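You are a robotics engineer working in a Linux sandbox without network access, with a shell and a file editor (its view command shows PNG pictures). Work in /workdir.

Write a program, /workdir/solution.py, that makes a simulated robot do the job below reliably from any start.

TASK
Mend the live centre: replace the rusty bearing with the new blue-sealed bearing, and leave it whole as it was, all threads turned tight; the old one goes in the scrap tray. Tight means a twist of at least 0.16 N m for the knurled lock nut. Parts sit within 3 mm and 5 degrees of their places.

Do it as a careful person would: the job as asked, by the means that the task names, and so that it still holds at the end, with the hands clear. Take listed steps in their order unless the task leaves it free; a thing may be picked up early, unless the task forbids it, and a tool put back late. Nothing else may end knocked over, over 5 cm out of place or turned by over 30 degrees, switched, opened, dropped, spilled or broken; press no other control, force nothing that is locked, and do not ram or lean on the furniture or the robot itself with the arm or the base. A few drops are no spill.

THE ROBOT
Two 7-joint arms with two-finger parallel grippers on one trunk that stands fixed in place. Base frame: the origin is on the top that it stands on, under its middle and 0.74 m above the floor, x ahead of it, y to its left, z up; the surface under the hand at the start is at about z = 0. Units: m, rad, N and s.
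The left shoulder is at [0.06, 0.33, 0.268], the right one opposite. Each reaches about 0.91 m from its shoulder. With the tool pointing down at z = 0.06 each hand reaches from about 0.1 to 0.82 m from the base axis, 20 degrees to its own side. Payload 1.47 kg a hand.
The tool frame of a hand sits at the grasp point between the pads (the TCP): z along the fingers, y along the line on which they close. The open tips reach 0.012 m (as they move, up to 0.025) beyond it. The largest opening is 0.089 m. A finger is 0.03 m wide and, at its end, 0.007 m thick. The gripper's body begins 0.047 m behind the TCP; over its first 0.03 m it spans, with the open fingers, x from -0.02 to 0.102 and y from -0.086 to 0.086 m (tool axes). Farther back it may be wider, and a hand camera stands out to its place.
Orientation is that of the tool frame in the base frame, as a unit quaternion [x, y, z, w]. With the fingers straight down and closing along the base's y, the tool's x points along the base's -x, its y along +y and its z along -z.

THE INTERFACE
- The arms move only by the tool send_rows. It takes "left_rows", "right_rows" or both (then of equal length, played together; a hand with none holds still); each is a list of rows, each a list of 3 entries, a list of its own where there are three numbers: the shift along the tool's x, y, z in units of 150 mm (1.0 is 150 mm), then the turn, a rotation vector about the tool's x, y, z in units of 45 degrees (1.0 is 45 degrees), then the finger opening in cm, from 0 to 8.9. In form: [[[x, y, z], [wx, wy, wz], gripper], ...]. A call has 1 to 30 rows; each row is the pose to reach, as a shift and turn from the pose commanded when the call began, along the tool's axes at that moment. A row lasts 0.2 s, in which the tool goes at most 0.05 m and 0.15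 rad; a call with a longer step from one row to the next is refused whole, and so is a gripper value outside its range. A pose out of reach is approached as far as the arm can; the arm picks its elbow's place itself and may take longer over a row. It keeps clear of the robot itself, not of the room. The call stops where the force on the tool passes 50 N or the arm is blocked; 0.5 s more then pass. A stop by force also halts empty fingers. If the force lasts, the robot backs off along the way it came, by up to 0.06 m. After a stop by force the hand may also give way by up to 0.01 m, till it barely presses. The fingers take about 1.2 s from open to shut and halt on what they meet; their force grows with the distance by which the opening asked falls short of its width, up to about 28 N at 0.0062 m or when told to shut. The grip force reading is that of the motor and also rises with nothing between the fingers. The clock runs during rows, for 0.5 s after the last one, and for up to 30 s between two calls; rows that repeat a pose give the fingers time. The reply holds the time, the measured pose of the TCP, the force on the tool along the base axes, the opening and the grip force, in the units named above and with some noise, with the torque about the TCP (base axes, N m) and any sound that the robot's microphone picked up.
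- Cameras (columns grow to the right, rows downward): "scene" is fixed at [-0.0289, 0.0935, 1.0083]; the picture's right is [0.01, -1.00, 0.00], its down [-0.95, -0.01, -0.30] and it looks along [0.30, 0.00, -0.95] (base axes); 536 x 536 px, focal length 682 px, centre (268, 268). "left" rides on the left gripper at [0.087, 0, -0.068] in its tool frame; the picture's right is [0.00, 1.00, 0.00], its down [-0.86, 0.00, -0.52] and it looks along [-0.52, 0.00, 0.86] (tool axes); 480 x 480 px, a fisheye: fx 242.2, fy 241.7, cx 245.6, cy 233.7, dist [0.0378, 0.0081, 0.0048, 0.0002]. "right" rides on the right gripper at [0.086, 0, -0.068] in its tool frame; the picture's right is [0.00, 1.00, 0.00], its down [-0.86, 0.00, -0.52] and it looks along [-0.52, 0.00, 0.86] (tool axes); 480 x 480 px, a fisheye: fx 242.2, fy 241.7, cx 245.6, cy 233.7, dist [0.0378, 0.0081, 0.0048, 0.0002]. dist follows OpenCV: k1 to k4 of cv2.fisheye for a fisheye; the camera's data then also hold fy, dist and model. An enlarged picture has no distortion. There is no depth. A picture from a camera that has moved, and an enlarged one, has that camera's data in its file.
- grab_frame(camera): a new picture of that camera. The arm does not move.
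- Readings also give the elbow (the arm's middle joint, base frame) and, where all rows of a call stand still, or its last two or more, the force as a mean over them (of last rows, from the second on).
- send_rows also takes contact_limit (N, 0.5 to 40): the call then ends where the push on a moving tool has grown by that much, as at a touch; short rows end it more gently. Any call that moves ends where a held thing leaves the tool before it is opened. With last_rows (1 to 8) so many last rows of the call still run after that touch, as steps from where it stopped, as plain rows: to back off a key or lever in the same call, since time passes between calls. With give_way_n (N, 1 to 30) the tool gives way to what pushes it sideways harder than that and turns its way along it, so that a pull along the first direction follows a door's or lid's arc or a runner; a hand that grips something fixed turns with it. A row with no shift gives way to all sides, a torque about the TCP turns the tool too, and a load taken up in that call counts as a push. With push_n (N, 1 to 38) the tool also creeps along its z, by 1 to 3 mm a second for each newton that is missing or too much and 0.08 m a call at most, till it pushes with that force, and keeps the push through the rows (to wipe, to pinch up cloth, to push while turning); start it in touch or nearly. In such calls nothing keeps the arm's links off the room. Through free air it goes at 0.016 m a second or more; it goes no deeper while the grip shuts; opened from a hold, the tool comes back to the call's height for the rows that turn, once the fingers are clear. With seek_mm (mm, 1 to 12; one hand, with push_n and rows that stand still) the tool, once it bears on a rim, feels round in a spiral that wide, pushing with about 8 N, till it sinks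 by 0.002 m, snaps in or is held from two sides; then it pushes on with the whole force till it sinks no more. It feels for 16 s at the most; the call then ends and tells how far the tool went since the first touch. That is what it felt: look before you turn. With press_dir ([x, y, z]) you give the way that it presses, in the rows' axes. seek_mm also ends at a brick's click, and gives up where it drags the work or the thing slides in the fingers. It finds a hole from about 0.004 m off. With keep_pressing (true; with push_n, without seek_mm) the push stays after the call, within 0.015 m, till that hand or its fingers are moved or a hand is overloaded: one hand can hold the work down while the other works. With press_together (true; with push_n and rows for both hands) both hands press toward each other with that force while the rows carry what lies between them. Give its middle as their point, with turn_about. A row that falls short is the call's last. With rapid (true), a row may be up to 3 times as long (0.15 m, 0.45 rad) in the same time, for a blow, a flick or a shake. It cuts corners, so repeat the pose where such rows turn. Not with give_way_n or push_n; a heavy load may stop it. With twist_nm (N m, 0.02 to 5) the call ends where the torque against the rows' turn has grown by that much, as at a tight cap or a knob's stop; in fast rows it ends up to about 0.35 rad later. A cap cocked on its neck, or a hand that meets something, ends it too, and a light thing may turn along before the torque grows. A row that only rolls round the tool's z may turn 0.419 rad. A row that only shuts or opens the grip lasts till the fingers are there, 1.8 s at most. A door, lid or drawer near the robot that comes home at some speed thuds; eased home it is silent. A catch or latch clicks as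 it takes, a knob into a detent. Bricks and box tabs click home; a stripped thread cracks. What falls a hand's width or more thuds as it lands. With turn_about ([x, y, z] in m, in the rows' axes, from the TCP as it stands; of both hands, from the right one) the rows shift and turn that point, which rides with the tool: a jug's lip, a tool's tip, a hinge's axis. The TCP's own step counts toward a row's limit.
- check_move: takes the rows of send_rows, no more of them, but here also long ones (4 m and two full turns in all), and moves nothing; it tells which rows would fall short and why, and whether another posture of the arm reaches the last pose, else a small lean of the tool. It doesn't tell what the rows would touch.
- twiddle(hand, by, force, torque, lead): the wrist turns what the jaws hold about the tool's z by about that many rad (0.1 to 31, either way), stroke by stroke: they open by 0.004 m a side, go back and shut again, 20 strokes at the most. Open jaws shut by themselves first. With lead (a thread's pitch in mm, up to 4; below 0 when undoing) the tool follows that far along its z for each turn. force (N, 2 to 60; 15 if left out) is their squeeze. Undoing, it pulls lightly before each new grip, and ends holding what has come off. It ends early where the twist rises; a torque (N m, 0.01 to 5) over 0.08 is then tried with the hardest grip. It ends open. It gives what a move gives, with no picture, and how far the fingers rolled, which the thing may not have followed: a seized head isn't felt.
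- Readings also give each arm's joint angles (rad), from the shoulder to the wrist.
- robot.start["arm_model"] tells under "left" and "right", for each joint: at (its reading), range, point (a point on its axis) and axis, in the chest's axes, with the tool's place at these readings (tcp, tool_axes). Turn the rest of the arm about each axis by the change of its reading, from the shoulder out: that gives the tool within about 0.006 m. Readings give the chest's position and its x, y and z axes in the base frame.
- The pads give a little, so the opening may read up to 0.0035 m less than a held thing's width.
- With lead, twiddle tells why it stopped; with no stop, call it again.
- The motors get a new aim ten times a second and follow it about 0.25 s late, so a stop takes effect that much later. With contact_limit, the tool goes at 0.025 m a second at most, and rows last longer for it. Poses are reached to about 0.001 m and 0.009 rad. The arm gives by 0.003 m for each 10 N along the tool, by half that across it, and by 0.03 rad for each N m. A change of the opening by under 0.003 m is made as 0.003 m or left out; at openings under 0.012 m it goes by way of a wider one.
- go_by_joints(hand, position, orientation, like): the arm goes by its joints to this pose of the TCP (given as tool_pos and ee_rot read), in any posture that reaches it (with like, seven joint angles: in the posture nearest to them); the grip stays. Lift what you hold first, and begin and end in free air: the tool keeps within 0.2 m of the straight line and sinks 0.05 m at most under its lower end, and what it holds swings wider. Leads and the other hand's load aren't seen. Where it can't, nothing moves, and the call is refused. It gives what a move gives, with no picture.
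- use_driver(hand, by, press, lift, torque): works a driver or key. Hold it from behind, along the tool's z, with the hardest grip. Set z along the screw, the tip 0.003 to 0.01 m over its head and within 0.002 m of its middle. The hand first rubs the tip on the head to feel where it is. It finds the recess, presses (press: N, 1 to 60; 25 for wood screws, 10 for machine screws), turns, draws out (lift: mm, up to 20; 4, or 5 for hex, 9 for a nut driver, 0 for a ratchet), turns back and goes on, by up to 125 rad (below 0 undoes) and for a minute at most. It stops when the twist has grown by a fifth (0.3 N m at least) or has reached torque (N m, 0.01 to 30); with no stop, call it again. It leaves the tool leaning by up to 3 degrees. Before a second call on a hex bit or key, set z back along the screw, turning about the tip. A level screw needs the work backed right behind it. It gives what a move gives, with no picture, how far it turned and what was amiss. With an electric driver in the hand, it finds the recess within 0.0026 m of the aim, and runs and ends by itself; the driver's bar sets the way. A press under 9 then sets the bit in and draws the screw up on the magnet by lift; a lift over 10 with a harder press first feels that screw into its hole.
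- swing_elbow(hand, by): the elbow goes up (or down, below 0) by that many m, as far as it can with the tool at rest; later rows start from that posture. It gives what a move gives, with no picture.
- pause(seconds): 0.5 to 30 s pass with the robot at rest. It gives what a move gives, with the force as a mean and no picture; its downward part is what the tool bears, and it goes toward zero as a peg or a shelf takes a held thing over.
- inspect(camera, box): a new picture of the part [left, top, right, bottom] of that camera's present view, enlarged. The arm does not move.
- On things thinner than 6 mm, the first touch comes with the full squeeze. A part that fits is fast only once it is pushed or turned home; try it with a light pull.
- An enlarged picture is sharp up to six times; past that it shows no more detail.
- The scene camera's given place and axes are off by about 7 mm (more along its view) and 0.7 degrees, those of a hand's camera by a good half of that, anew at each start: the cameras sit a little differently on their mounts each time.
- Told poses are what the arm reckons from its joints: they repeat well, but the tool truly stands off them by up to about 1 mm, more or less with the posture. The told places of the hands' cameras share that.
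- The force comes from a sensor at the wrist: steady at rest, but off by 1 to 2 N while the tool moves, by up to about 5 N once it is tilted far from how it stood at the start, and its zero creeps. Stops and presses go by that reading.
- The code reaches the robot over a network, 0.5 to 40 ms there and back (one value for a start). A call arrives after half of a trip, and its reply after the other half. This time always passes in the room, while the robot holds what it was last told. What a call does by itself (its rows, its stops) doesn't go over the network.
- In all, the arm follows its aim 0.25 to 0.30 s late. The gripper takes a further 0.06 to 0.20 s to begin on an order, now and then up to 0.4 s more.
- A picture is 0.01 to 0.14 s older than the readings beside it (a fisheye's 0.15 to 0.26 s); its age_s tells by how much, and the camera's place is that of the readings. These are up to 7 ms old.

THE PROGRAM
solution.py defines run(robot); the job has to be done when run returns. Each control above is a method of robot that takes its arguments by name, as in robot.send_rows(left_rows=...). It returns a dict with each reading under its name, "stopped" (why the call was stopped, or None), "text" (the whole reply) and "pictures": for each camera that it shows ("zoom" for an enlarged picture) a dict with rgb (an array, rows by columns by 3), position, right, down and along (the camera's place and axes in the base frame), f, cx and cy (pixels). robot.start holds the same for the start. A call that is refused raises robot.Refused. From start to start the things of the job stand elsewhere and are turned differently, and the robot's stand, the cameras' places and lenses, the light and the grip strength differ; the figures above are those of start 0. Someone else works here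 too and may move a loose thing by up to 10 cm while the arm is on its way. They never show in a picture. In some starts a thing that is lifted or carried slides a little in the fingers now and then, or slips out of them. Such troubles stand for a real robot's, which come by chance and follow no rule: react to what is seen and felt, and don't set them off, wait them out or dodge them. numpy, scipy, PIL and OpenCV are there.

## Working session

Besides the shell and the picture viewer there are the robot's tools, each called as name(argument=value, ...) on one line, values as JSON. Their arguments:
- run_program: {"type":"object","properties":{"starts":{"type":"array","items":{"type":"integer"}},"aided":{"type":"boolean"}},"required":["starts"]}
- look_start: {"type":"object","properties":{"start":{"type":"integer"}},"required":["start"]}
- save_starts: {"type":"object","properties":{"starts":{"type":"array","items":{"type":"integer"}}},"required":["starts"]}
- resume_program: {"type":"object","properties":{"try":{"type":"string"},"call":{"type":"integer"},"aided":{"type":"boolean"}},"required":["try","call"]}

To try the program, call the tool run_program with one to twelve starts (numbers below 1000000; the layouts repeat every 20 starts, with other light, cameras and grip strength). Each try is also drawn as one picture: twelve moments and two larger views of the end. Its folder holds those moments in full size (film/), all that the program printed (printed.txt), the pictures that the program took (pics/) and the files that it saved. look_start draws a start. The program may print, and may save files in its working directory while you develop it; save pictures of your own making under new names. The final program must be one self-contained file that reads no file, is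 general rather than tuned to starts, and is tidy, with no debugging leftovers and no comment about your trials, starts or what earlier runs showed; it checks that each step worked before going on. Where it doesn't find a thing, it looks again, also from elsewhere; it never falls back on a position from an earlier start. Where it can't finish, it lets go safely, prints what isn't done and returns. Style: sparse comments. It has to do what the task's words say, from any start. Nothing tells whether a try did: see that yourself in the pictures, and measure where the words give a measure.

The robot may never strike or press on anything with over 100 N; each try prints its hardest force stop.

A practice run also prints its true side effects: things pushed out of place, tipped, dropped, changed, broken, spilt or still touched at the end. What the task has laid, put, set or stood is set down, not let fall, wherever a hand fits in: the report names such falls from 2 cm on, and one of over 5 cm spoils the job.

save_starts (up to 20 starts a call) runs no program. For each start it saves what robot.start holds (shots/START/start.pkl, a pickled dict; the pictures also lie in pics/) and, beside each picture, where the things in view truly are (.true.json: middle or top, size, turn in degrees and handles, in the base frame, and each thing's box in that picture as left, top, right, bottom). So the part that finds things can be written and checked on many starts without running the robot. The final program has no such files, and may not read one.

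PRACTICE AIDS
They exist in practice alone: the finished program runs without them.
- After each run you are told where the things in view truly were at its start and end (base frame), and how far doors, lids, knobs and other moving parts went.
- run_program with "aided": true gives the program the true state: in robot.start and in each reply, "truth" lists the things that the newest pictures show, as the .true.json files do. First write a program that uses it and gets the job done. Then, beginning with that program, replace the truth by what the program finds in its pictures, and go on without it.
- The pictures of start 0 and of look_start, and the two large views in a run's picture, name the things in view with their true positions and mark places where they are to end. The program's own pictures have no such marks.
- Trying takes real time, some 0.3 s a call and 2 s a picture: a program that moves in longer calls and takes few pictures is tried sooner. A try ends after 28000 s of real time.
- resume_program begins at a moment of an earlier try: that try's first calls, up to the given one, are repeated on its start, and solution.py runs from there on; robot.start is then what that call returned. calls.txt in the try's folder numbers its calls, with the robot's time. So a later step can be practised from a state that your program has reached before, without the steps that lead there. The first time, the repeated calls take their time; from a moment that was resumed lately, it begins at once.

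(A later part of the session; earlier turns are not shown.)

run_program(starts=[0,7], aided=true)

```text
start 0: the program ran to its end; ended at 509 s after 297 calls; force stops 0; side effects: none; picture: runs/007_start0/film.png
truly, at the start (base frame, m): blue-sealed bearing middle [0.338, 0.219, 0.006], turned 20.0 degrees; cone head middle [0.26, 0.16, 0.076], turned -90.0 degrees; centre scrap top [0.26, -0.14, 0.004], turned -90.0 degrees; leaflet middle [0.524, 0.221, 0.133], turned -93.0 degrees; scrap tray middle [0.26, -0.14, 0.014], turned -90.0 degrees
truly, at the end (base frame, m): blue-sealed bearing middle [0.26, 0.16, 0.042], turned 148.0 degrees; brass spacer middle [0.26, 0.16, 0.057], turned -23.0 degrees; red-sealed bearing middle [0.26, 0.16, 0.072], turned 157.0 degrees; cone head middle [0.26, 0.161, 0.076], turned -90.0 degrees; knurled lock nut middle [0.26, 0.16, 0.084], turned 1.0 degrees; rusty bearing middle [0.26, -0.139, 0.01], turned 5.0 degrees; centre scrap top [0.26, -0.14, 0.004], turned -90.0 degrees; leaflet middle [0.524, 0.221, 0.133], turned -93.0 degrees; scrap tray middle [0.26, -0.14, 0.014], turned -90.0 degrees; leaflet middle [0.539, -0.53, 0.133], turned -90.0 degrees
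ne head t=469 #276
      #277 470.5 send1 p=[0.2594, 0.1602, 0.1393] yaw=-57 tilt=0.3 F=[0.2, -0.4, -0.6] Tz=-0.010 w=0.0760  
      #278 472.0 go_b p=[0.2591, 0.1604, 0.3301] yaw=-57 tilt=0.1 F=[0.1, -0.1, -0.5] Tz=-0.010 w=0.0760  
      #279 475.7 go_b p=[0.3551, 0.3914, 0.33] yaw=-157 tilt=0.2 F=[0.3, -0.6, -0.4] Tz=-0.010 w=0.0760  
      #280 477.0 go_b p=[0.3546, 0.3916, 0.1621] yaw=-157 tilt=0.3 F=[0.3, -0.4, -0.5] Tz=-0.010 w=0.0760  
   hover left [0.3548 0.3916 0.162 ] strain 7.11 q [-0.202 -0.504 -0.002  2.71  -0.003  0.941 -2.948]
   spot cone head True est [0.3523 0.3916 0.    ] true [0.354, 0.391, 0.044] tilt 0 z [0.0, 0.089] @477 err [-1.7  0.6  0.5]
   pinpoint cone head 0.8665719168526785 est [0.3531 0.3918 0.    ] true [0.354, 0.391, 0.044] tilt 0 z [0.0, 0.089] @477 err [-0.9  0.8  0.5]
      #284 478.1 send1 p=[0.3529, 0.3917, 0.1515] yaw=-157 tilt=0.3 F=[0.3, -0.5, -0.6] Tz=-0.010 w=0.0760  
      #285 484.7 send30 p=[0.3533, 0.3918, 0.0619] yaw=-157 tilt=0.2 F=[0.2, -0.4, -0.4] Tz=-0.010 w=0.0760 {'contact_limit': 5} 
      #286 486.1 send4 p=[0.3531, 0.3917, 0.0502] yaw=-157 tilt=0.3 F=[0.3, -0.3, -0.4] Tz=-0.010 w=0.0760 {'contact_limit': 5} 
      #287 487.6 send2 p=[0.3531, 0.3912, 0.0504] yaw=-157 tilt=0.1 F=[0.3, 0.3, 0.2] Tz=0.010 w=0.0520  
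      #288 489.8 send8 p=[0.353, 0.3916, 0.1624] yaw=-157 tilt=0.2 F=[0.2, -0.4, -6.7] Tz=-0.010 w=0.0520  
>> fit_on cone head t=490 #288
      #289 491.4 go_b p=[0.353, 0.3918, 0.4197] yaw=-157 tilt=0.2 F=[0.3, -0.4, -6.6] Tz=-0.010 w=0.0520  
      #290 495.4 go_b p=[0.2594, 0.1599, 0.4199] yaw=-45 tilt=0.3 F=[0.1, -0.2, -6.7] Tz=-0.010 w=0.0520  
      #291 497.0 go_b p=[0.259, 0.1605, 0.1624] yaw=-45 tilt=0.1 F=[0.2, -0.2, -6.3] Tz=-0.010 w=0.0520  
   hover left [0.259  0.1608 0.162 ] strain 6.28 q [ 0.688 -0.684  0.017  2.822  0.012  1.005 -0.093]
      #293 497.8 send1 p=[0.2588, 0.1605, 0.1624] yaw=-45 tilt=0.3 F=[0.1, -0.3, -6.3] Tz=-0.010 w=0.0520  
      #294 504.3 send28 p=[0.2599, 0.1602, 0.0825] yaw=-45 tilt=0.2 F=[1.4, -2.2, -6.6] Tz=-0.010 w=0.0520 {'contact_limit': 6} stopped in row 28 (left hand): the force on the tool changed
      #295 505.6 send2 p=[0.2588, 0.1613, 0.0824] yaw=-45 tilt=0.2 F=[0.3, -0.2, -0.4] Tz=-0.010 w=0.0656  
      #296 507.4 send6 p=[0.2592, 0.1609, 0.162] yaw=-45 tilt=0.1 F=[0.1, -0.2, -0.8] Tz=-0.020 w=0.0656  
The live centre is mended.
      #297 508.8 send4 p=[0.2588, 0.1611, 0.2198] yaw=-45 tilt=0.1 F=[0.1, -0.4, -0.4] Tz=-0.010 w=0.0656

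start 7: the program ran to its end; ended at 513 s after 293 calls; force stops 0; side effects: centre head is still touched; picture: runs/007_start7/film.png
truly, at the start (base frame, m): blue-sealed bearing middle [0.038, 0.796, 0.006], turned -71.0 degrees; cone head middle [0.21, 0.51, 0.076], turned -90.0 degrees; centre scrap top [0.21, 0.21, 0.004], turned -90.0 degrees; blue valve middle [0.22, 0.04, 0.038], turned -90.0 degrees; red valve middle [0.22, -0.02, 0.038], turned -90.0 degrees; yellow valve middle [0.22, -0.08, 0.038], turned -90.0 degrees; valve block middle [0.22, -0.02, 0.008], turned -90.0 degrees; leaflet middle [0.489, -0.18, 0.133], turned -90.0 degrees; scrap tray middle [0.21, 0.21, 0.014], turned -90.0 degrees
truly, at the end (base frame, m): blue-sealed bearing middle [0.21, 0.51, 0.042], turned -120.0 degrees; brass spacer middle [0.21, 0.51, 0.057], turned -89.0 degrees; red-sealed bearing middle [0.21, 0.51, 0.072], turned -116.0 degrees; cone head middle [0.212, 0.508, 0.211], turned 109.0 degrees; knurled lock nut middle [0.21, 0.508, 0.09], turned 72.0 degrees; rusty bearing middle [0.212, 0.208, 0.01], turned 134.0 degrees; centre scrap top [0.21, 0.21, 0.004], turned -90.0 degrees; leaflet middle [0.444, 0.559, 0.133], turned -98.0 degrees; scrap tray middle [0.21, 0.21, 0.014], turned -90.0 degrees; leaflet middle [0.489, -0.18, 0.133], turned -90.0 degrees
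11.5 F=[0.3, 0.3, -5.9] Tz=0.000 w=0.0519  
      #277 486.4 send28 p=[0.2086, 0.5104, 0.0943] yaw=158 tilt=11.2 F=[-0.6, 1.5, -5.8] Tz=0.010 w=0.0519 {'contact_limit': 6} stopped in row 26 (left hand): the force on the tool changed
Trying again: the cone head does not go down to its seat.
>> recover cone head t=486 #277
      #278 488.0 send5 p=[0.21, 0.5102, 0.1622] yaw=158 tilt=11.3 F=[0.3, 0.5, -6.0] Tz=-0.010 w=0.0519  
>> fit_on cone head t=488 #278
      #279 489.6 go_b p=[0.21, 0.5106, 0.4202] yaw=158 tilt=11.1 F=[0.4, 0.2, -6.3] Tz=0.000 w=0.0519  
      #280 490.4 go_b p=[0.2102, 0.5104, 0.4204] yaw=158 tilt=11.3 F=[0.2, 0.2, -6.1] Tz=0.000 w=0.0519  
      #281 492.0 go_b p=[0.2089, 0.5101, 0.1645] yaw=158 tilt=11.6 F=[0.2, 0.2, -6.1] Tz=0.000 w=0.0519  
   hover left [0.2095 0.51   0.1645] strain 22.51 q [-1.056 -0.878  0.     2.929  0.229  1.072  1.588]
      #283 492.7 send1 p=[0.2089, 0.5102, 0.1647] yaw=158 tilt=11.6 F=[0.4, 0.4, -6.0] Tz=-0.010 w=0.0519  
      #284 498.2 send28 p=[0.2086, 0.5105, 0.0972] yaw=158 tilt=11.4 F=[-1.1, 1.5, -6.4] Tz=0.000 w=0.0519 {'contact_limit': 6} stopped in row 25 (left hand): the force on the tool changed
Trying again: the cone head does not go down to its seat.
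>> recover cone head t=498 #284
      #285 499.8 send5 p=[0.2095, 0.51, 0.1626] yaw=158 tilt=11.6 F=[0.6, 0.2, -5.8] Tz=-0.010 w=0.0519  
>> fit_on cone head t=500 #285
      #286 501.4 go_b p=[0.2096, 0.5101, 0.42] yaw=158 tilt=11.5 F=[0.2, 0.2, -5.7] Tz=-0.010 w=0.0519  
      #287 502.1 go_b p=[0.2097, 0.5102, 0.4202] yaw=158 tilt=11.4 F=[0.2, 0.3, -6.2] Tz=-0.010 w=0.0519  
      #288 503.8 go_b p=[0.2096, 0.5104, 0.1647] yaw=158 tilt=11.5 F=[0.2, 0.2, -5.8] Tz=0.000 w=0.0519  
   hover left [0.2095 0.51   0.1645] strain 22.51 q [-1.056 -0.869  0.002  2.925  0.229  1.073  1.59 ]
      #290 504.5 send1 p=[0.2096, 0.5101, 0.1648] yaw=158 tilt=11.5 F=[0.3, 0.4, -6.0] Tz=-0.010 w=0.0519  
      #291 510.0 send28 p=[0.2088, 0.5106, 0.0975] yaw=158 tilt=11.4 F=[-1.0, 1.3, -6.4] Tz=0.000 w=0.0519 {'contact_limit': 6} stopped in row 25 (left hand): the force on the tool changed
Trying again: the cone head does not go down to its seat.
>> recover cone head t=510 #291
      #292 511.6 send5 p=[0.2097, 0.5103, 0.1617] yaw=158 tilt=11.5 F=[0.4, 0.3, -6.1] Tz=-0.020 w=0.0519  
Giving up: the cone head could not be handled. Not done: fit the cone head.
      #293 512.9 send4 p=[0.2096, 0.5099, 0.22] yaw=158 tilt=11.5 F=[0.3, 0.1, -6.1] Tz=0.000 w=0.0519
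```

```bash
cd /workdir; ls runs/007_start0 runs/007_start0/* | head -30; sed -n 1,175p runs/007_start0/printed.txt | cut -c1-190
```

```text
runs/007_start0/calls.txt
runs/007_start0/film.png
runs/007_start0/printed.txt
runs/007_start0/room.png
runs/007_start0/solution.py

runs/007_start0:
calls.txt
film
film.png
pics
printed.txt
room.png
solution.py

runs/007_start0/film:
00_0s.png
01_23s.png
02_46s.png
03_69s.png
04_98s.png
05_122s.png
06_167s.png
07_213s.png
08_270s.png
09_334s.png
10_416s.png
11_509s.png

runs/007_start0/pics:
   spot plate True 
   spot scrap tray True est [ 0.2772 -0.1432  0.    ] true [0.26, -0.14, 0.014] tilt 0 z [0.0, 0.028] @0 err [17.2 -3.2  0. ]
   spot blue bearing True est [0.3568 0.2175 0.    ] true [0.338, 0.219, 0.006] tilt 0 z [0.0, 0.012] @0 err [18.8 -1.5 -0. ]
      #1 4.0 go_b p=[0.3786, -0.4124, 0.48] yaw=67 tilt=0.3 F=[-0.3, -0.2, 0.3] Tz=-0.010 w=0.0888  
   hover right [ 0.3797 -0.4116  0.48  ] strain 0.00 q [-0.243 -0.37  -0.009  1.67   0.002  1.838 -1.426]
      #3 7.0 go_b p=[0.2515, 0.0124, 0.3402] yaw=-100 tilt=0.1 F=[0.1, 0.0, -0.4] Tz=0.000 w=0.0888  
      #6 8.8 go_b p=[0.3748, 0.0451, 0.3399] yaw=-50 tilt=0.1 F=[-0.2, 0.3, -0.3] Tz=-0.010 w=0.0888  
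      #9 10.8 go_b p=[0.428, 0.16, 0.3392] yaw=0 tilt=0.1 F=[0.1, 0.0, -0.2] Tz=0.000 w=0.0888  
      #12 12.8 go_b p=[0.374, 0.2758, 0.3398] yaw=50 tilt=0.3 F=[0.2, 0.0, -0.3] Tz=0.000 w=0.0888  
      #15 14.9 go_b p=[0.2509, 0.3077, 0.3399] yaw=100 tilt=0.2 F=[0.1, 0.4, 0.2] Tz=-0.010 w=0.0888  
   spot scrap tray True est [ 0.258 -0.136  0.   ] true [0.26, -0.14, 0.014] tilt 0 z [0.0, 0.028] @9 err [-2.  4.  0.]
   spot blue bearing True est [0.3368 0.219  0.    ] true [0.338, 0.219, 0.006] tilt 0 z [0.0, 0.012] @15 err [-1.2  0.   0. ]
      #18 18.0 go_b p=[0.2511, 0.3076, 0.4202] yaw=100 tilt=0.2 F=[0.0, -0.1, -0.3] Tz=-0.010 w=0.0888  
      #19 19.5 go_b p=[0.2583, 0.1638, 0.4196] yaw=72 tilt=0.1 F=[0.1, 0.3, -0.3] Tz=0.000 w=0.0888  
      #20 21.1 go_b p=[0.2578, 0.1642, 0.1693] yaw=72 tilt=0.3 F=[0.2, 0.1, 0.2] Tz=0.000 w=0.0888  
      #23 23.1 go_b p=[0.2575, 0.1636, 0.4198] yaw=72 tilt=0.3 F=[0.1, 0.2, -0.2] Tz=0.010 w=0.0888  
      #24 26.6 go_b p=[0.2577, 0.1641, 0.4202] yaw=-72 tilt=0.1 F=[0.1, -0.2, -0.2] Tz=0.010 w=0.0888  
      #25 28.2 go_b p=[0.258, 0.1638, 0.1698] yaw=-72 tilt=0.2 F=[0.1, 0.0, -0.2] Tz=0.000 w=0.0888  
   spot scrap tray True est [ 0.2604 -0.1365  0.    ] true [0.26, -0.14, 0.014] tilt 0 z [0.0, 0.028] @28 err [0.4 3.5 0. ]
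   spot blue bearing True est [0.3365 0.2196 0.    ] true [0.338, 0.219, 0.006] tilt 0 z [0.0, 0.012] @28 err [-1.5  0.6  0. ]
   calibrated left 0.8431379462618277 [ 0.0006 -0.0007  0.0008 -0.0007 -0.0045 -0.0009] est [0.259  0.1608 0.032 ] true [0.26, 0.16, 0.076] tilt 0 z [0.032, 0.121] @28 err [-1.   0.8  0.5] w
>> pull_off cone head t=28 #27
      #28 32.2 send1 p=[0.258, 0.1638, 0.1699] yaw=-72 tilt=0.1 F=[-0.1, 0.2, -0.2] Tz=0.000 w=0.0680  
      #29 33.6 go_b p=[0.2594, 0.1606, 0.1616] yaw=-45 tilt=0.2 F=[0.1, -0.1, -0.2] Tz=0.000 w=0.0680  
   hover left [0.259  0.1608 0.162 ] strain 6.28 q [ 0.689 -0.679  0.016  2.822  0.012  1.004 -0.091]
      #31 34.4 send1 p=[0.2594, 0.1606, 0.1618] yaw=-45 tilt=0.3 F=[0.2, -0.1, -0.1] Tz=0.000 w=0.0680  
      #32 40.3 send27 p=[0.2587, 0.1609, 0.0822] yaw=-45 tilt=0.3 F=[0.2, -0.1, 0.0] Tz=0.000 w=0.0680 {'contact_limit': 5} 
      #33 41.9 send2 p=[0.2588, 0.161, 0.0823] yaw=-45 tilt=0.3 F=[0.1, -0.1, 0.1] Tz=0.000 w=0.0520  
      #34 45.9 send17 p=[0.2587, 0.1605, 0.1621] yaw=-45 tilt=0.3 F=[0.0, 0.3, -6.3] Tz=0.000 w=0.0520  
>> park cone head t=46 #34
      #35 47.5 go_b p=[0.2591, 0.1611, 0.4201] yaw=-45 tilt=0.0 F=[0.0, -0.2, -6.0] Tz=0.000 w=0.0520  
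      #36 51.5 go_b p=[0.3552, 0.3916, 0.4198] yaw=-157 tilt=0.3 F=[0.1, 0.0, -6.3] Tz=0.000 w=0.0520  
      #37 53.1 go_b p=[0.3549, 0.3923, 0.1619] yaw=-157 tilt=0.1 F=[0.0, 0.2, -6.2] Tz=0.010 w=0.0520  
   hover left [0.3547 0.3918 0.162 ] strain 7.02 q [-0.204 -0.506 -0.002  2.712 -0.003  0.935 -2.95 ]
      #39 54.3 send3 p=[0.3545, 0.3922, 0.0761] yaw=-157 tilt=0.1 F=[-0.1, 0.0, -5.9] Tz=0.010 w=0.0520  
      #40 57.2 send11 p=[0.3549, 0.3915, 0.0503] yaw=-157 tilt=0.2 F=[0.0, -0.2, -5.9] Tz=0.010 w=0.0520 {'contact_limit': 4} stopped in row 11 (left hand): the force on the tool changed
      #41 58.5 send2 p=[0.3549, 0.3915, 0.0502] yaw=-157 tilt=0.2 F=[-0.1, 0.1, -0.1] Tz=0.000 w=0.0656  
      #42 60.7 send8 p=[0.3549, 0.3919, 0.1623] yaw=-157 tilt=0.1 F=[0.0, -0.2, -0.4] Tz=0.000 w=0.0656  
>> unscrew  t=61 #42
      #43 62.1 send1 p=[0.3549, 0.392, 0.1622] yaw=-157 tilt=0.1 F=[0.0, -0.2, -0.4] Tz=0.000 w=0.0436  
      #44 63.5 go_b p=[0.3544, 0.3919, 0.3298] yaw=-157 tilt=0.2 F=[0.0, 0.0, -0.3] Tz=0.000 w=0.0436  
      #45 67.4 go_b p=[0.2589, 0.1605, 0.3295] yaw=-45 tilt=0.3 F=[0.0, 0.1, -0.2] Tz=0.010 w=0.0436  
      #46 68.8 go_b p=[0.2592, 0.1608, 0.1396] yaw=-45 tilt=0.3 F=[0.0, -0.2, -0.1] Tz=0.000 w=0.0436  
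   hover left [0.259  0.1608 0.1395] strain 0.24 q [ 0.681 -0.641  0.028  2.869  0.017  0.913 -0.089]
      #48 69.6 send1 p=[0.2587, 0.1614, 0.1298] yaw=-45 tilt=0.3 F=[-0.1, 0.0, -0.2] Tz=0.000 w=0.0436  
      #49 72.0 send9 p=[0.2588, 0.1611, 0.1044] yaw=-45 tilt=0.3 F=[-0.1, 0.0, 0.0] Tz=0.010 w=0.0436 {'contact_limit': 5} 
      #50 73.3 send2 p=[0.2588, 0.1611, 0.1044] yaw=-45 tilt=0.3 F=[-0.3, -0.5, 0.0] Tz=0.010 w=0.0288  
      #51 78.9 send25 p=[0.2601, 0.1584, 0.1052] yaw=98 tilt=0.5 F=[5.6, -8.7, -9.0] Tz=-0.020 w=0.0288  
      #52 81.9 send8 p=[0.259, 0.1606, 0.1052] yaw=-45 tilt=0.0 F=[0.1, -0.1, -0.5] Tz=0.000 w=0.0412  
      #53 85.1 send10 p=[0.2603, 0.1591, 0.1061] yaw=99 tilt=0.4 F=[5.9, -8.0, -9.6] Tz=-0.030 w=0.0296  
      #54 88.0 send8 p=[0.2589, 0.1611, 0.1059] yaw=-45 tilt=0.1 F=[0.1, -0.1, -0.1] Tz=0.000 w=0.0416  
      #55 91.2 send10 p=[0.2602, 0.1583, 0.1066] yaw=99 tilt=0.6 F=[5.8, -11.2, -9.7] Tz=-0.030 w=0.0300  
      #56 94.4 send8 p=[0.2586, 0.1608, 0.1067] yaw=-45 tilt=0.0 F=[0.1, 0.0, -0.3] Tz=0.010 w=0.0408  
      #57 97.6 send10 p=[0.2601, 0.1587, 0.1075] yaw=99 tilt=0.5 F=[5.7, -8.0, -9.3] Tz=-0.030 w=0.0300  
      #58 100.5 send8 p=[0.2591, 0.1608, 0.1077] yaw=-45 tilt=0.1 F=[0.2, 0.0, -0.2] Tz=0.000 w=0.0420  
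      #59 103.5 send10 p=[0.2603, 0.1593, 0.1082] yaw=99 tilt=0.4 F=[5.7, -8.4, -9.0] Tz=-0.020 w=0.0292  
      #60 106.5 send8 p=[0.2589, 0.1607, 0.1078] yaw=-45 tilt=0.2 F=[0.2, 0.0, 0.1] Tz=0.000 w=0.0412  
      #61 109.7 send10 p=[0.2601, 0.1593, 0.1085] yaw=99 tilt=0.4 F=[5.8, -8.4, -8.5] Tz=-0.030 w=0.0292  
      #62 112.7 send8 p=[0.2587, 0.1611, 0.1088] yaw=-45 tilt=0.2 F=[0.1, 0.0, 0.0] Tz=0.010 w=0.0412  
      #63 115.6 send10 p=[0.2602, 0.1584, 0.1095] yaw=98 tilt=0.6 F=[6.4, -11.0, -8.7] Tz=-0.030 w=0.0296  
      #64 118.6 send8 p=[0.2591, 0.1605, 0.1092] yaw=-45 tilt=0.1 F=[0.2, 0.0, -0.3] Tz=0.010 w=0.0416  
      #65 121.8 send10 p=[0.26, 0.1589, 0.1098] yaw=98 tilt=0.5 F=[5.5, -8.3, -8.3] Tz=-0.030 w=0.0300  
      #66 124.5 send8 p=[0.2589, 0.161, 0.1097] yaw=-45 tilt=0.3 F=[0.0, -0.1, -0.2] Tz=0.010 w=0.0412  
      #67 127.7 send10 p=[0.2602, 0.1583, 0.1105] yaw=99 tilt=0.6 F=[6.0, -8.0, -8.7] Tz=-0.030 w=0.0296  
      #68 130.7 send8 p=[0.2588, 0.1609, 0.111] yaw=-45 tilt=0.0 F=[0.2, 0.2, -0.1] Tz=0.000 w=0.0420  
      #69 133.9 send10 p=[0.2599, 0.1588, 0.1115] yaw=99 tilt=0.5 F=[5.5, -7.4, -8.1] Tz=-0.030 w=0.0292  
      #70 137.3 send8 p=[0.259, 0.1606, 0.1109] yaw=-45 tilt=0.1 F=[-0.1, 0.1, -0.2] Tz=0.000 w=0.0412  
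      #71 140.4 send10 p=[0.26, 0.1591, 0.1129] yaw=99 tilt=0.4 F=[5.1, -6.0, -5.8] Tz=-0.040 w=0.0292  
      #72 143.4 send8 p=[0.2591, 0.161, 0.1117] yaw=-45 tilt=0.1 F=[0.1, 0.2, -0.2] Tz=0.000 w=0.0412  
      #73 146.6 send10 p=[0.2602, 0.1587, 0.1126] yaw=98 tilt=0.3 F=[6.1, -8.2, -6.8] Tz=-0.030 w=0.0296  
      #74 149.6 send8 p=[0.2589, 0.1606, 0.1126] yaw=-45 tilt=0.3 F=[0.2, 0.0, -0.2] Tz=-0.010 w=0.0420  
      #75 152.5 send10 p=[0.2602, 0.1586, 0.1135] yaw=99 tilt=0.4 F=[6.7, -7.9, -9.0] Tz=-0.040 w=0.0300  
      #76 155.3 send8 p=[0.2592, 0.161, 0.1138] yaw=-45 tilt=0.1 F=[-0.1, 0.1, -0.1] Tz=-0.010 w=0.0412  
      #77 158.3 send10 p=[0.26, 0.1584, 0.1141] yaw=99 tilt=0.4 F=[6.1, -7.8, -8.6] Tz=-0.020 w=0.0296  
      #78 161.3 send8 p=[0.2589, 0.161, 0.1145] yaw=-45 tilt=0.0 F=[0.0, -0.1, -0.4] Tz=-0.010 w=0.0420  
      #79 164.4 send10 p=[0.2602, 0.1586, 0.1155] yaw=98 tilt=0.4 F=[5.2, -6.7, -6.3] Tz=-0.030 w=0.0292  
      #80 167.4 send8 p=[0.2593, 0.161, 0.1147] yaw=-45 tilt=0.3 F=[0.3, 0.0, 0.0] Tz=0.000 w=0.0412  
      #81 170.6 send10 p=[0.2586, 0.1614, 0.1179] yaw=98 tilt=0.3 F=[0.2, -0.1, -0.8] Tz=-0.010 w=0.0292  
      #82 172.3 send6 p=[0.2593, 0.1606, 0.131] yaw=98 tilt=0.2 F=[0.2, 0.0, -0.8] Tz=0.000 w=0.0292 {'contact_limit': 6} 
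      #83 173.1 send1 p=[0.2583, 0.161, 0.1396] yaw=98 tilt=0.3 F=[0.1, -0.1, -1.3] Tz=-0.010 w=0.0292  
>> park lock nut t=173 #83
      #84 174.5 go_b p=[0.2588, 0.1607, 0.3302] yaw=98 tilt=0.2 F=[0.2, -0.1, -1.0] Tz=0.000 w=0.0292  
      #85 179.5 go_b p=[0.366, -0.0978, 0.3303] yaw=-135 tilt=0.2 F=[0.1, 0.1, -0.9] Tz=0.000 w=0.0292  
      #86 180.8 go_b p=[0.3665, -0.0976, 0.1395] yaw=-135 tilt=0.3 F=[0.1, -0.1, -0.5] Tz=0.000 w=0.0292  
   hover left [ 0.3662 -0.0979  0.1395] strain 43.11 q [ 0.906  0.283  0.045  1.948 -0.012  0.911 -1.396]
      #88 182.0 send3 p=[0.3665, -0.0981, 0.0543] yaw=-135 tilt=0.3 F=[0.2, -0.2, -0.8] Tz=0.000 w=0.0292  
      #89 184.8 send10 p=[0.3665, -0.0983, 0.0271] yaw=-135 tilt=0.2 F=[0.2, 0.0, 0.1] Tz=0.000 w=0.0292 {'contact_limit': 4} stopped in row 10 (left hand): the force on the tool changed
      #90 186.2 send2 p=[0.3662, -0.0974, 0.0269] yaw=-135 tilt=0.2 F=[0.0, 0.1, -0.2] Tz=0.000 w=0.0432  
      #91 188.3 send8 p=[0.366, -0.0979, 0.1392] yaw=-135 tilt=0.3 F=[0.1, 0.0, -0.1] Tz=0.000 w=0.0432  
>> pull_off red bearing t=188 #91
      #92 189.5 send1 p=[0.366, -0.0978, 0.1391] yaw=-135 tilt=0.3 F=[0.3, 0.0, -0.5] Tz=0.000 w=0.0512  
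      #93 190.9 go_b p=[0.3662, -0.0978, 0.33] yaw=-135 tilt=0.3 F=[-0.1, -0.2, -0.3] Tz=-0.010 w=0.0512  
      #94 193.1 go_b p=[0.2588, 0.1608, 0.3292] yaw=-45 tilt=0.3 F=[0.3, -0.2, -0.4] Tz=0.000 w=0.0512  
      #95 194.6 go_b p=[0.2585, 0.1606, 0.1398] yaw=-45 tilt=0.1 F=[0.0, 0.1, -0.3] Tz=-0.010 w=0.0512  
   hover left [0.259  0.1608 0.1395] strain 1.81 q [ 0.681 -0.644  0.028  2.871  0.019  0.913 -0.099]
      #97 195.3 send1 p=[0.2589, 0.1612, 0.1167] yaw=-45 tilt=0.2 F=[0.1, -0.1, -0.3] Tz=0.010 w=0.0512  
      #98 197.5 send8 p=[0.2589, 0.1608, 0.0928] yaw=-45 tilt=0.1 F=[0.3, 0.0, -0.5] Tz=0.000 w=0.0512 {'contact_limit': 5} 
      #99 199.1 send2 p=[0.2588, 0.1609, 0.0933] yaw=-45 tilt=0.1 F=[0.2, -0.1, 0.1] Tz=0.000 w=0.0348  
      #100 201.6 send10 p=[0.2589, 0.161, 0.1395] yaw=-45 tilt=0.1 F=[0.1, 0.0, -0.7] Tz=0.000 w=0.0348  
>> park red bearing t=202 #100
      #101 203.4 go_b p=[0.2588, 0.1612, 0.4201] yaw=-45 tilt=0.1 F=[-0.1, 0.1, -0.4] Tz=0.000 w=0.0348  
      #102 206.1 go_b p=[0.332, -0.0144, 0.4199] yaw=-157 tilt=0.3 F=[0.2, 0.0, -0.6] Tz=-0.010 w=0.0348  
      #103 207.8 go_b p=[0.332, -0.0144, 0.1394] yaw=-157 tilt=0.1 F=[0.0, 0.2, -0.6] Tz=-0.010 w=0.0348  
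   hover left [ 0.3318 -0.0147  0.1395] strain 96.03 q [ 0.864  0.017  0.04   2.295 -0.002  0.829 -1.843]
      #105 209.0 send3 p=[0.3316, -0.0153, 0.0539] yaw=-157 tilt=0.1 F=[0.5, 0.1, -0.4] Tz=0.000 w=0.0348  
      #106 211.8 send11 p=[0.332, -0.0149, 0.0271] yaw=-157 tilt=0.1 F=[0.0, 0.1, -0.2] Tz=0.000 w=0.0348 {'contact_limit': 4} stopped in row 11 (left hand): the force on the tool changed
      #107 213.2 send2 p=[0.332, -0.0149, 0.0271] yaw=-157 tilt=0.1 F=[0.2, -0.1, -0.2] Tz=0.000 w=0.0488  
      #108 215.3 send8 p=[0.3317, -0.0144, 0.1402] yaw=-157 tilt=0.2 F=[-0.1, 0.0, -0.5] Tz=0.000 w=0.0488  
>> pull_off spacer t=215 #108
      #109 216.6 send1 p=[0.3317, -0.0144, 0.1401] yaw=-157 tilt=0.2 F=[0.0, -0.1, -0.6] Tz=0.000 w=0.0460  
      #110 218.3 go_b p=[0.3315, -0.0144, 0.4199] yaw=-157 tilt=0.3 F=[0.1, 0.1, -0.3] Tz=0.010 w=0.0460  
      #111 221.1 go_b p=[0.2587, 0.1612, 0.4203] yaw=-45 tilt=0.1 F=[0.3, 0.0, -0.4] Tz=0.000 w=0.0460  
      #112 222.8 go_b p=[0.259, 0.1604, 0.1408] yaw=-45 tilt=0.2 F=[0.0, 0.2, -0.2] Tz=0.000 w=0.0460  
   hover left [0.259  0.1608 0.141 ] strain 9.04 q [ 0.686 -0.644  0.019  2.866  0.017  0.92  -0.094]
      #114 223.7 send2 p=[0.2591, 0.1606, 0.1065] yaw=-45 tilt=0.2 F=[0.1, -0.1, -0.5] Tz=0.000 w=0.0460  
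      #115 226.5 send11 p=[0.2592, 0.1606, 0.0768] yaw=-45 tilt=0.1 F=[0.0, 0.1, 0.0] Tz=0.000 w=0.0460 {'contact_limit': 5} 
      #116 228.1 send2 p=[0.2591, 0.1607, 0.0768] yaw=-45 tilt=0.1 F=[0.1, -0.3, -0.1] Tz=0.000 w=0.0300  
      #117 231.2 send13 p=[0.2588, 0.1611, 0.1405] yaw=-45 tilt=0.1 F=[0.1, 0.0, -1.1] Tz=-0.010 w=0.0300  
>> park spacer t=231 #117
      #118 232.2 go_b p=[0.2586, 0.1607, 0.1701] yaw=-45 tilt=0.1 F=[0.1, -0.1, -0.8] Tz=0.000 w=0.0300  
      #119 234.6 go_b p=[0.4294, -0.0616, 0.1695] yaw=-135 tilt=0.2 F=[0.0, -0.2, -0.6] Tz=0.000 w=0.0300  
      #120 235.8 go_b p=[0.4298, -0.0618, 0.1414] yaw=-135 tilt=0.1 F=[0.1, 0.1, -0.2] Tz=-0.010 w=0.0000  stopped (left hand): the held thing left the tool; the comma
      SOUND heard: thud
      #121 238.2 go_b p=[0.2591, 0.1607, 0.1995] yaw=-45 tilt=0.1 F=[0.1, 0.0, -0.2] Tz=0.000 w=0.0000  
      #122 240.7 go_b p=[0.4295, -0.0614, 0.1997] yaw=-135 tilt=0.1 F=[0.0, -0.1, -0.2] Tz=-0.010 w=0.0000  
      #123 241.7 go_b p=[0.4299, -0.0614, 0.1403] yaw=-135 tilt=0.0 F=[0.2, 0.1, -0.5] Tz=-0.030 w=0.0000  
   hover left [ 0.4295 -0.0613  0.141 ] strain 69.31 q [ 0.782  0.318  0.035  1.895 -0.014  0.929 -1.532]
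Trying again: the spacer has slipped out.
>> recover spacer t=242 #124
      #125 243.2 send1 p=[0.4297, -0.0613, 0.1406] yaw=-135 tilt=0.1 F=[0.2, 0.1, -0.4] Tz=0.000 w=0.0540  
      #126 244.0 send1 p=[0.4297, -0.0613, 0.1406] yaw=-135 tilt=0.1 F=[0.3, 0.1, -0.2] Tz=0.000 w=0.0540  
>> pick_up spacer t=244 #126
      #127 244.8 send1 p=[0.4297, -0.0613, 0.1406] yaw=-135 tilt=0.1 F=[0.3, 0.0, -0.2] Tz=0.000 w=0.0540  
      #128 245.6 go_b p=[0.4293, -0.0614, 0.1706] yaw=-135 tilt=0.3 F=[0.2, -0.2, -0.5] Tz=-0.010 w=0.0540  
      #129 248.0 go_b p=[0.2598, 0.1599, 0.1908] yaw=-45 tilt=11.2 F=[0.3, 0.0, -0.2] Tz=0.000 w=0.0540  
   hover left [0.2604 0.1595 0.1915] strain 1.58 q [ 0.698 -0.522  0.019  2.606 -0.007  1.253 -0.073]
   spot spacer False 
      #132 249.6 go_b p=[0.2606, 0.1598, 0.33] yaw=-45 tilt=11.1 F=[-0.3, 0.4, -0.5] Tz=-0.030 w=0.0540  
      #133 250.8 go_b p=[0.3092, 0.0743, 0.3199] yaw=-60 tilt=0.2 F=[0.1, 0.1, -0.2] Tz=-0.010 w=0.0540  
   spot spacer True est [ 0.429  -0.0604  0.    ] true [0.429, -0.061, 0.009] tilt 0 z [0.0, 0.018] @251 err [0.  0.6 0. ]
   pinpoint spacer 0.8801130997507196 est [ 0.4279 -0.0603  0.    ] true [0.429, -0.061, 0.009] tilt 0 z [0.0, 0.018] @251 err [-1.1  0.7  0. ]
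      #136 253.9 go_b p=[0.422, -0.0604, 0.25] yaw=180 tilt=31.4 F=[-0.1, 0.4, -0.7] Tz=-0.020 w=0.0540  
      #137 254.9 go_b p=[0.4219, -0.0603, 0.1452] yaw=180 tilt=31.8 F=[-0.2, 0.0, -0.9] Tz=0.020 w=0.0540  
   hover left [ 0.422  -0.0603  0.1452] strain 12.19 q [ 0.894  0.161  0.038  2.21  -0.864  0.6   -1.522]
   spot spacer True est [ 0.4279 -0.0603  0.    ] true [0.429, -0.061, 0.009] tilt 0 z [0.0, 0.018] @255 err [-1.1  0.7  0. ]
   pinpoint spacer 0.943939208984375 est [ 0.4283 -0.0607  0.    ] true [0.429, -0.061, 0.009] tilt 0 z [0.0, 0.018] @255 err [-0.7  0.3  0. ]
      #141 256.5 send3 p=[0.4221, -0.0609, 0.0634] yaw=180 tilt=31.8 F=[0.1, -0.4, -0.4] Tz=0.040 w=0.0540  
      #142 259.2 send11 p=[0.4227, -0.061, 0.0334] yaw=180 tilt=31.7 F=[-0.1, 0.2, -0.6] Tz=0.000 w=0.0540 {'contact_limit': 5} 
      #143 261.0 send2 p=[0.4226, -0.0611, 0.0335] yaw=180 tilt=31.8 F=[0.1, 0.0, -0.3] Tz=0.000 w=0.0300  
      #144 263.2 send8 p=[0.4225, -0.061, 0.1448] yaw=180 tilt=31.3 F=[0.2, 0.1, -1.4] Tz=0.000 w=0.0300  
>> park spacer t=263 #144
      #145 265.8 go_b p=[0.2804, 0.0276, 0.1454] yaw=-45 tilt=31.7 F=[0.2, 0.2, -0.9] Tz=-0.020 w=0.0300  
   hover left [0.2802 0.0277 0.1452] strain 9.78 q [0.894 0.234 0.009 1.988 0.061 1.471 0.094]
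      #147 267.0 send3 p=[0.2804, 0.0282, 0.0588] yaw=-45 tilt=31.6 F=[0.1, 0.2, -0.7] Tz=-0.010 w=0.0300  
      #148 269.8 send11 p=[0.2802, 0.0275, 0.0335] yaw=-45 tilt=31.6 F=[0.1, 0.1, 0.1] Tz=-0.030 w=0.0300 {'contact_limit': 4} stopped in row 11 (left hand): the force on the tool changed
      #149 271.1 send2 p=[0.2802, 0.0275, 0.0335] yaw=-45 tilt=31.6 F=[0.0, 0.3, 0.0] Tz=-0.020 w=0.0440  
      #150 273.3 send8 p=[0.2803, 0.0277, 0.1413] yaw=-45 tilt=31.5 F=[0.1, 0.1, -0.2] Tz=-0.020 w=0.0440  
>> pull_off rusty bearing t=273 #150
      #151 274.5 send1 p=[0.2804, 0.0277, 0.1413] yaw=-45 tilt=31.6 F=[-0.3, 0.0, -0.3] Tz=-0.040 w=0.0580  
      #152 276.1 go_b p=[0.2804, 0.0281, 0.4201] yaw=-45 tilt=31.3 F=[0.1, 0.0, -0.1] Tz=-0.030 w=0.0580  
      #153 277.9 go_b p=[0.2586, 0.1614, 0.4196] yaw=-45 tilt=0.2 F=[0.3, 0.1, -0.3] Tz=-0.010 w=0.0580  
      #154 279.6 go_b p=[0.2592, 0.1606, 0.1397] yaw=-45 tilt=0.2 F=[0.1, 0.1, -0.3] Tz=0.010 w=0.0580  
   hover left [0.259  0.1608 0.1395] strain 18.90 q [ 0.688 -0.641  0.017  2.869  0.012  0.911 -0.089]
      #156 280.6 send2 p=[0.2591, 0.1608, 0.0874] yaw=-45 tilt=0.0 F=[0.3, 0.0, -0.2] Tz=-0.010 w=0.0580  
      #157 282.7 send8 p=[0.2592, 0.161, 0.0635] yaw=-45 tilt=0.2 F=[0.2, 0.0, -0.1] Tz=0.000 w=0.0580 {'contact_limit': 5} 
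      #158 284.3 send2 p=[0.2591, 0.161, 0.0635] yaw=-45 tilt=0.2 F=[0.2, 0.2, 0.2] Tz=0.000 w=0.0420  
      #159 288.1 send16 p=[0.259, 0.1609, 0.1397] yaw=-45 tilt=0.2 F=[0.2, -0.3, -1.0] Tz=0.000 w=0.0420  
>> scrap rusty bearing t=288 #159
      #160 289.5 go_b p=[0.2595, 0.1611, 0.3303] yaw=-45 tilt=0.0 F=[0.2, 0.0, -1.1] Tz=-0.010 w=0.0420  
      #161 292.6 go_b p=[0.2603, -0.1368, 0.3295] yaw=45 tilt=0.1 F=[0.1, -0.1, -1.0] Tz=0.000 w=0.0420  
      #162 293.9 go_b p=[0.2604, -0.1362, 0.1433] yaw=45 tilt=0.1 F=[0.4, -0.2, -0.7] Tz=0.000 w=0.0416  
   hover left [ 0.2604 -0.1365  0.1435] strain 10.29 q [ 1.15   0.22   0.016  2.023 -0.002  0.899  1.951]
   spot scrap tray True est [ 0.2604 -0.1365  0.    ] true [0.26, -0.14, 0.014] tilt 0 z [0.0, 0.028] @294 err [0.4 3.5 0. ]
   pinpoint scrap tray 0.8389215469360352 est [ 0.259  -0.1392  0.    ] true [0.26, -0.14, 0.014] tilt 0 z [0.0, 0.028] @294 err [-1.   0.8  0. ]
      #166 295.4 send3 p=[0.2588, -0.1395, 0.057] yaw=45 tilt=0.1 F=[0.0, -0.1, -1.1] Tz=0.000 w=0.0416  
```

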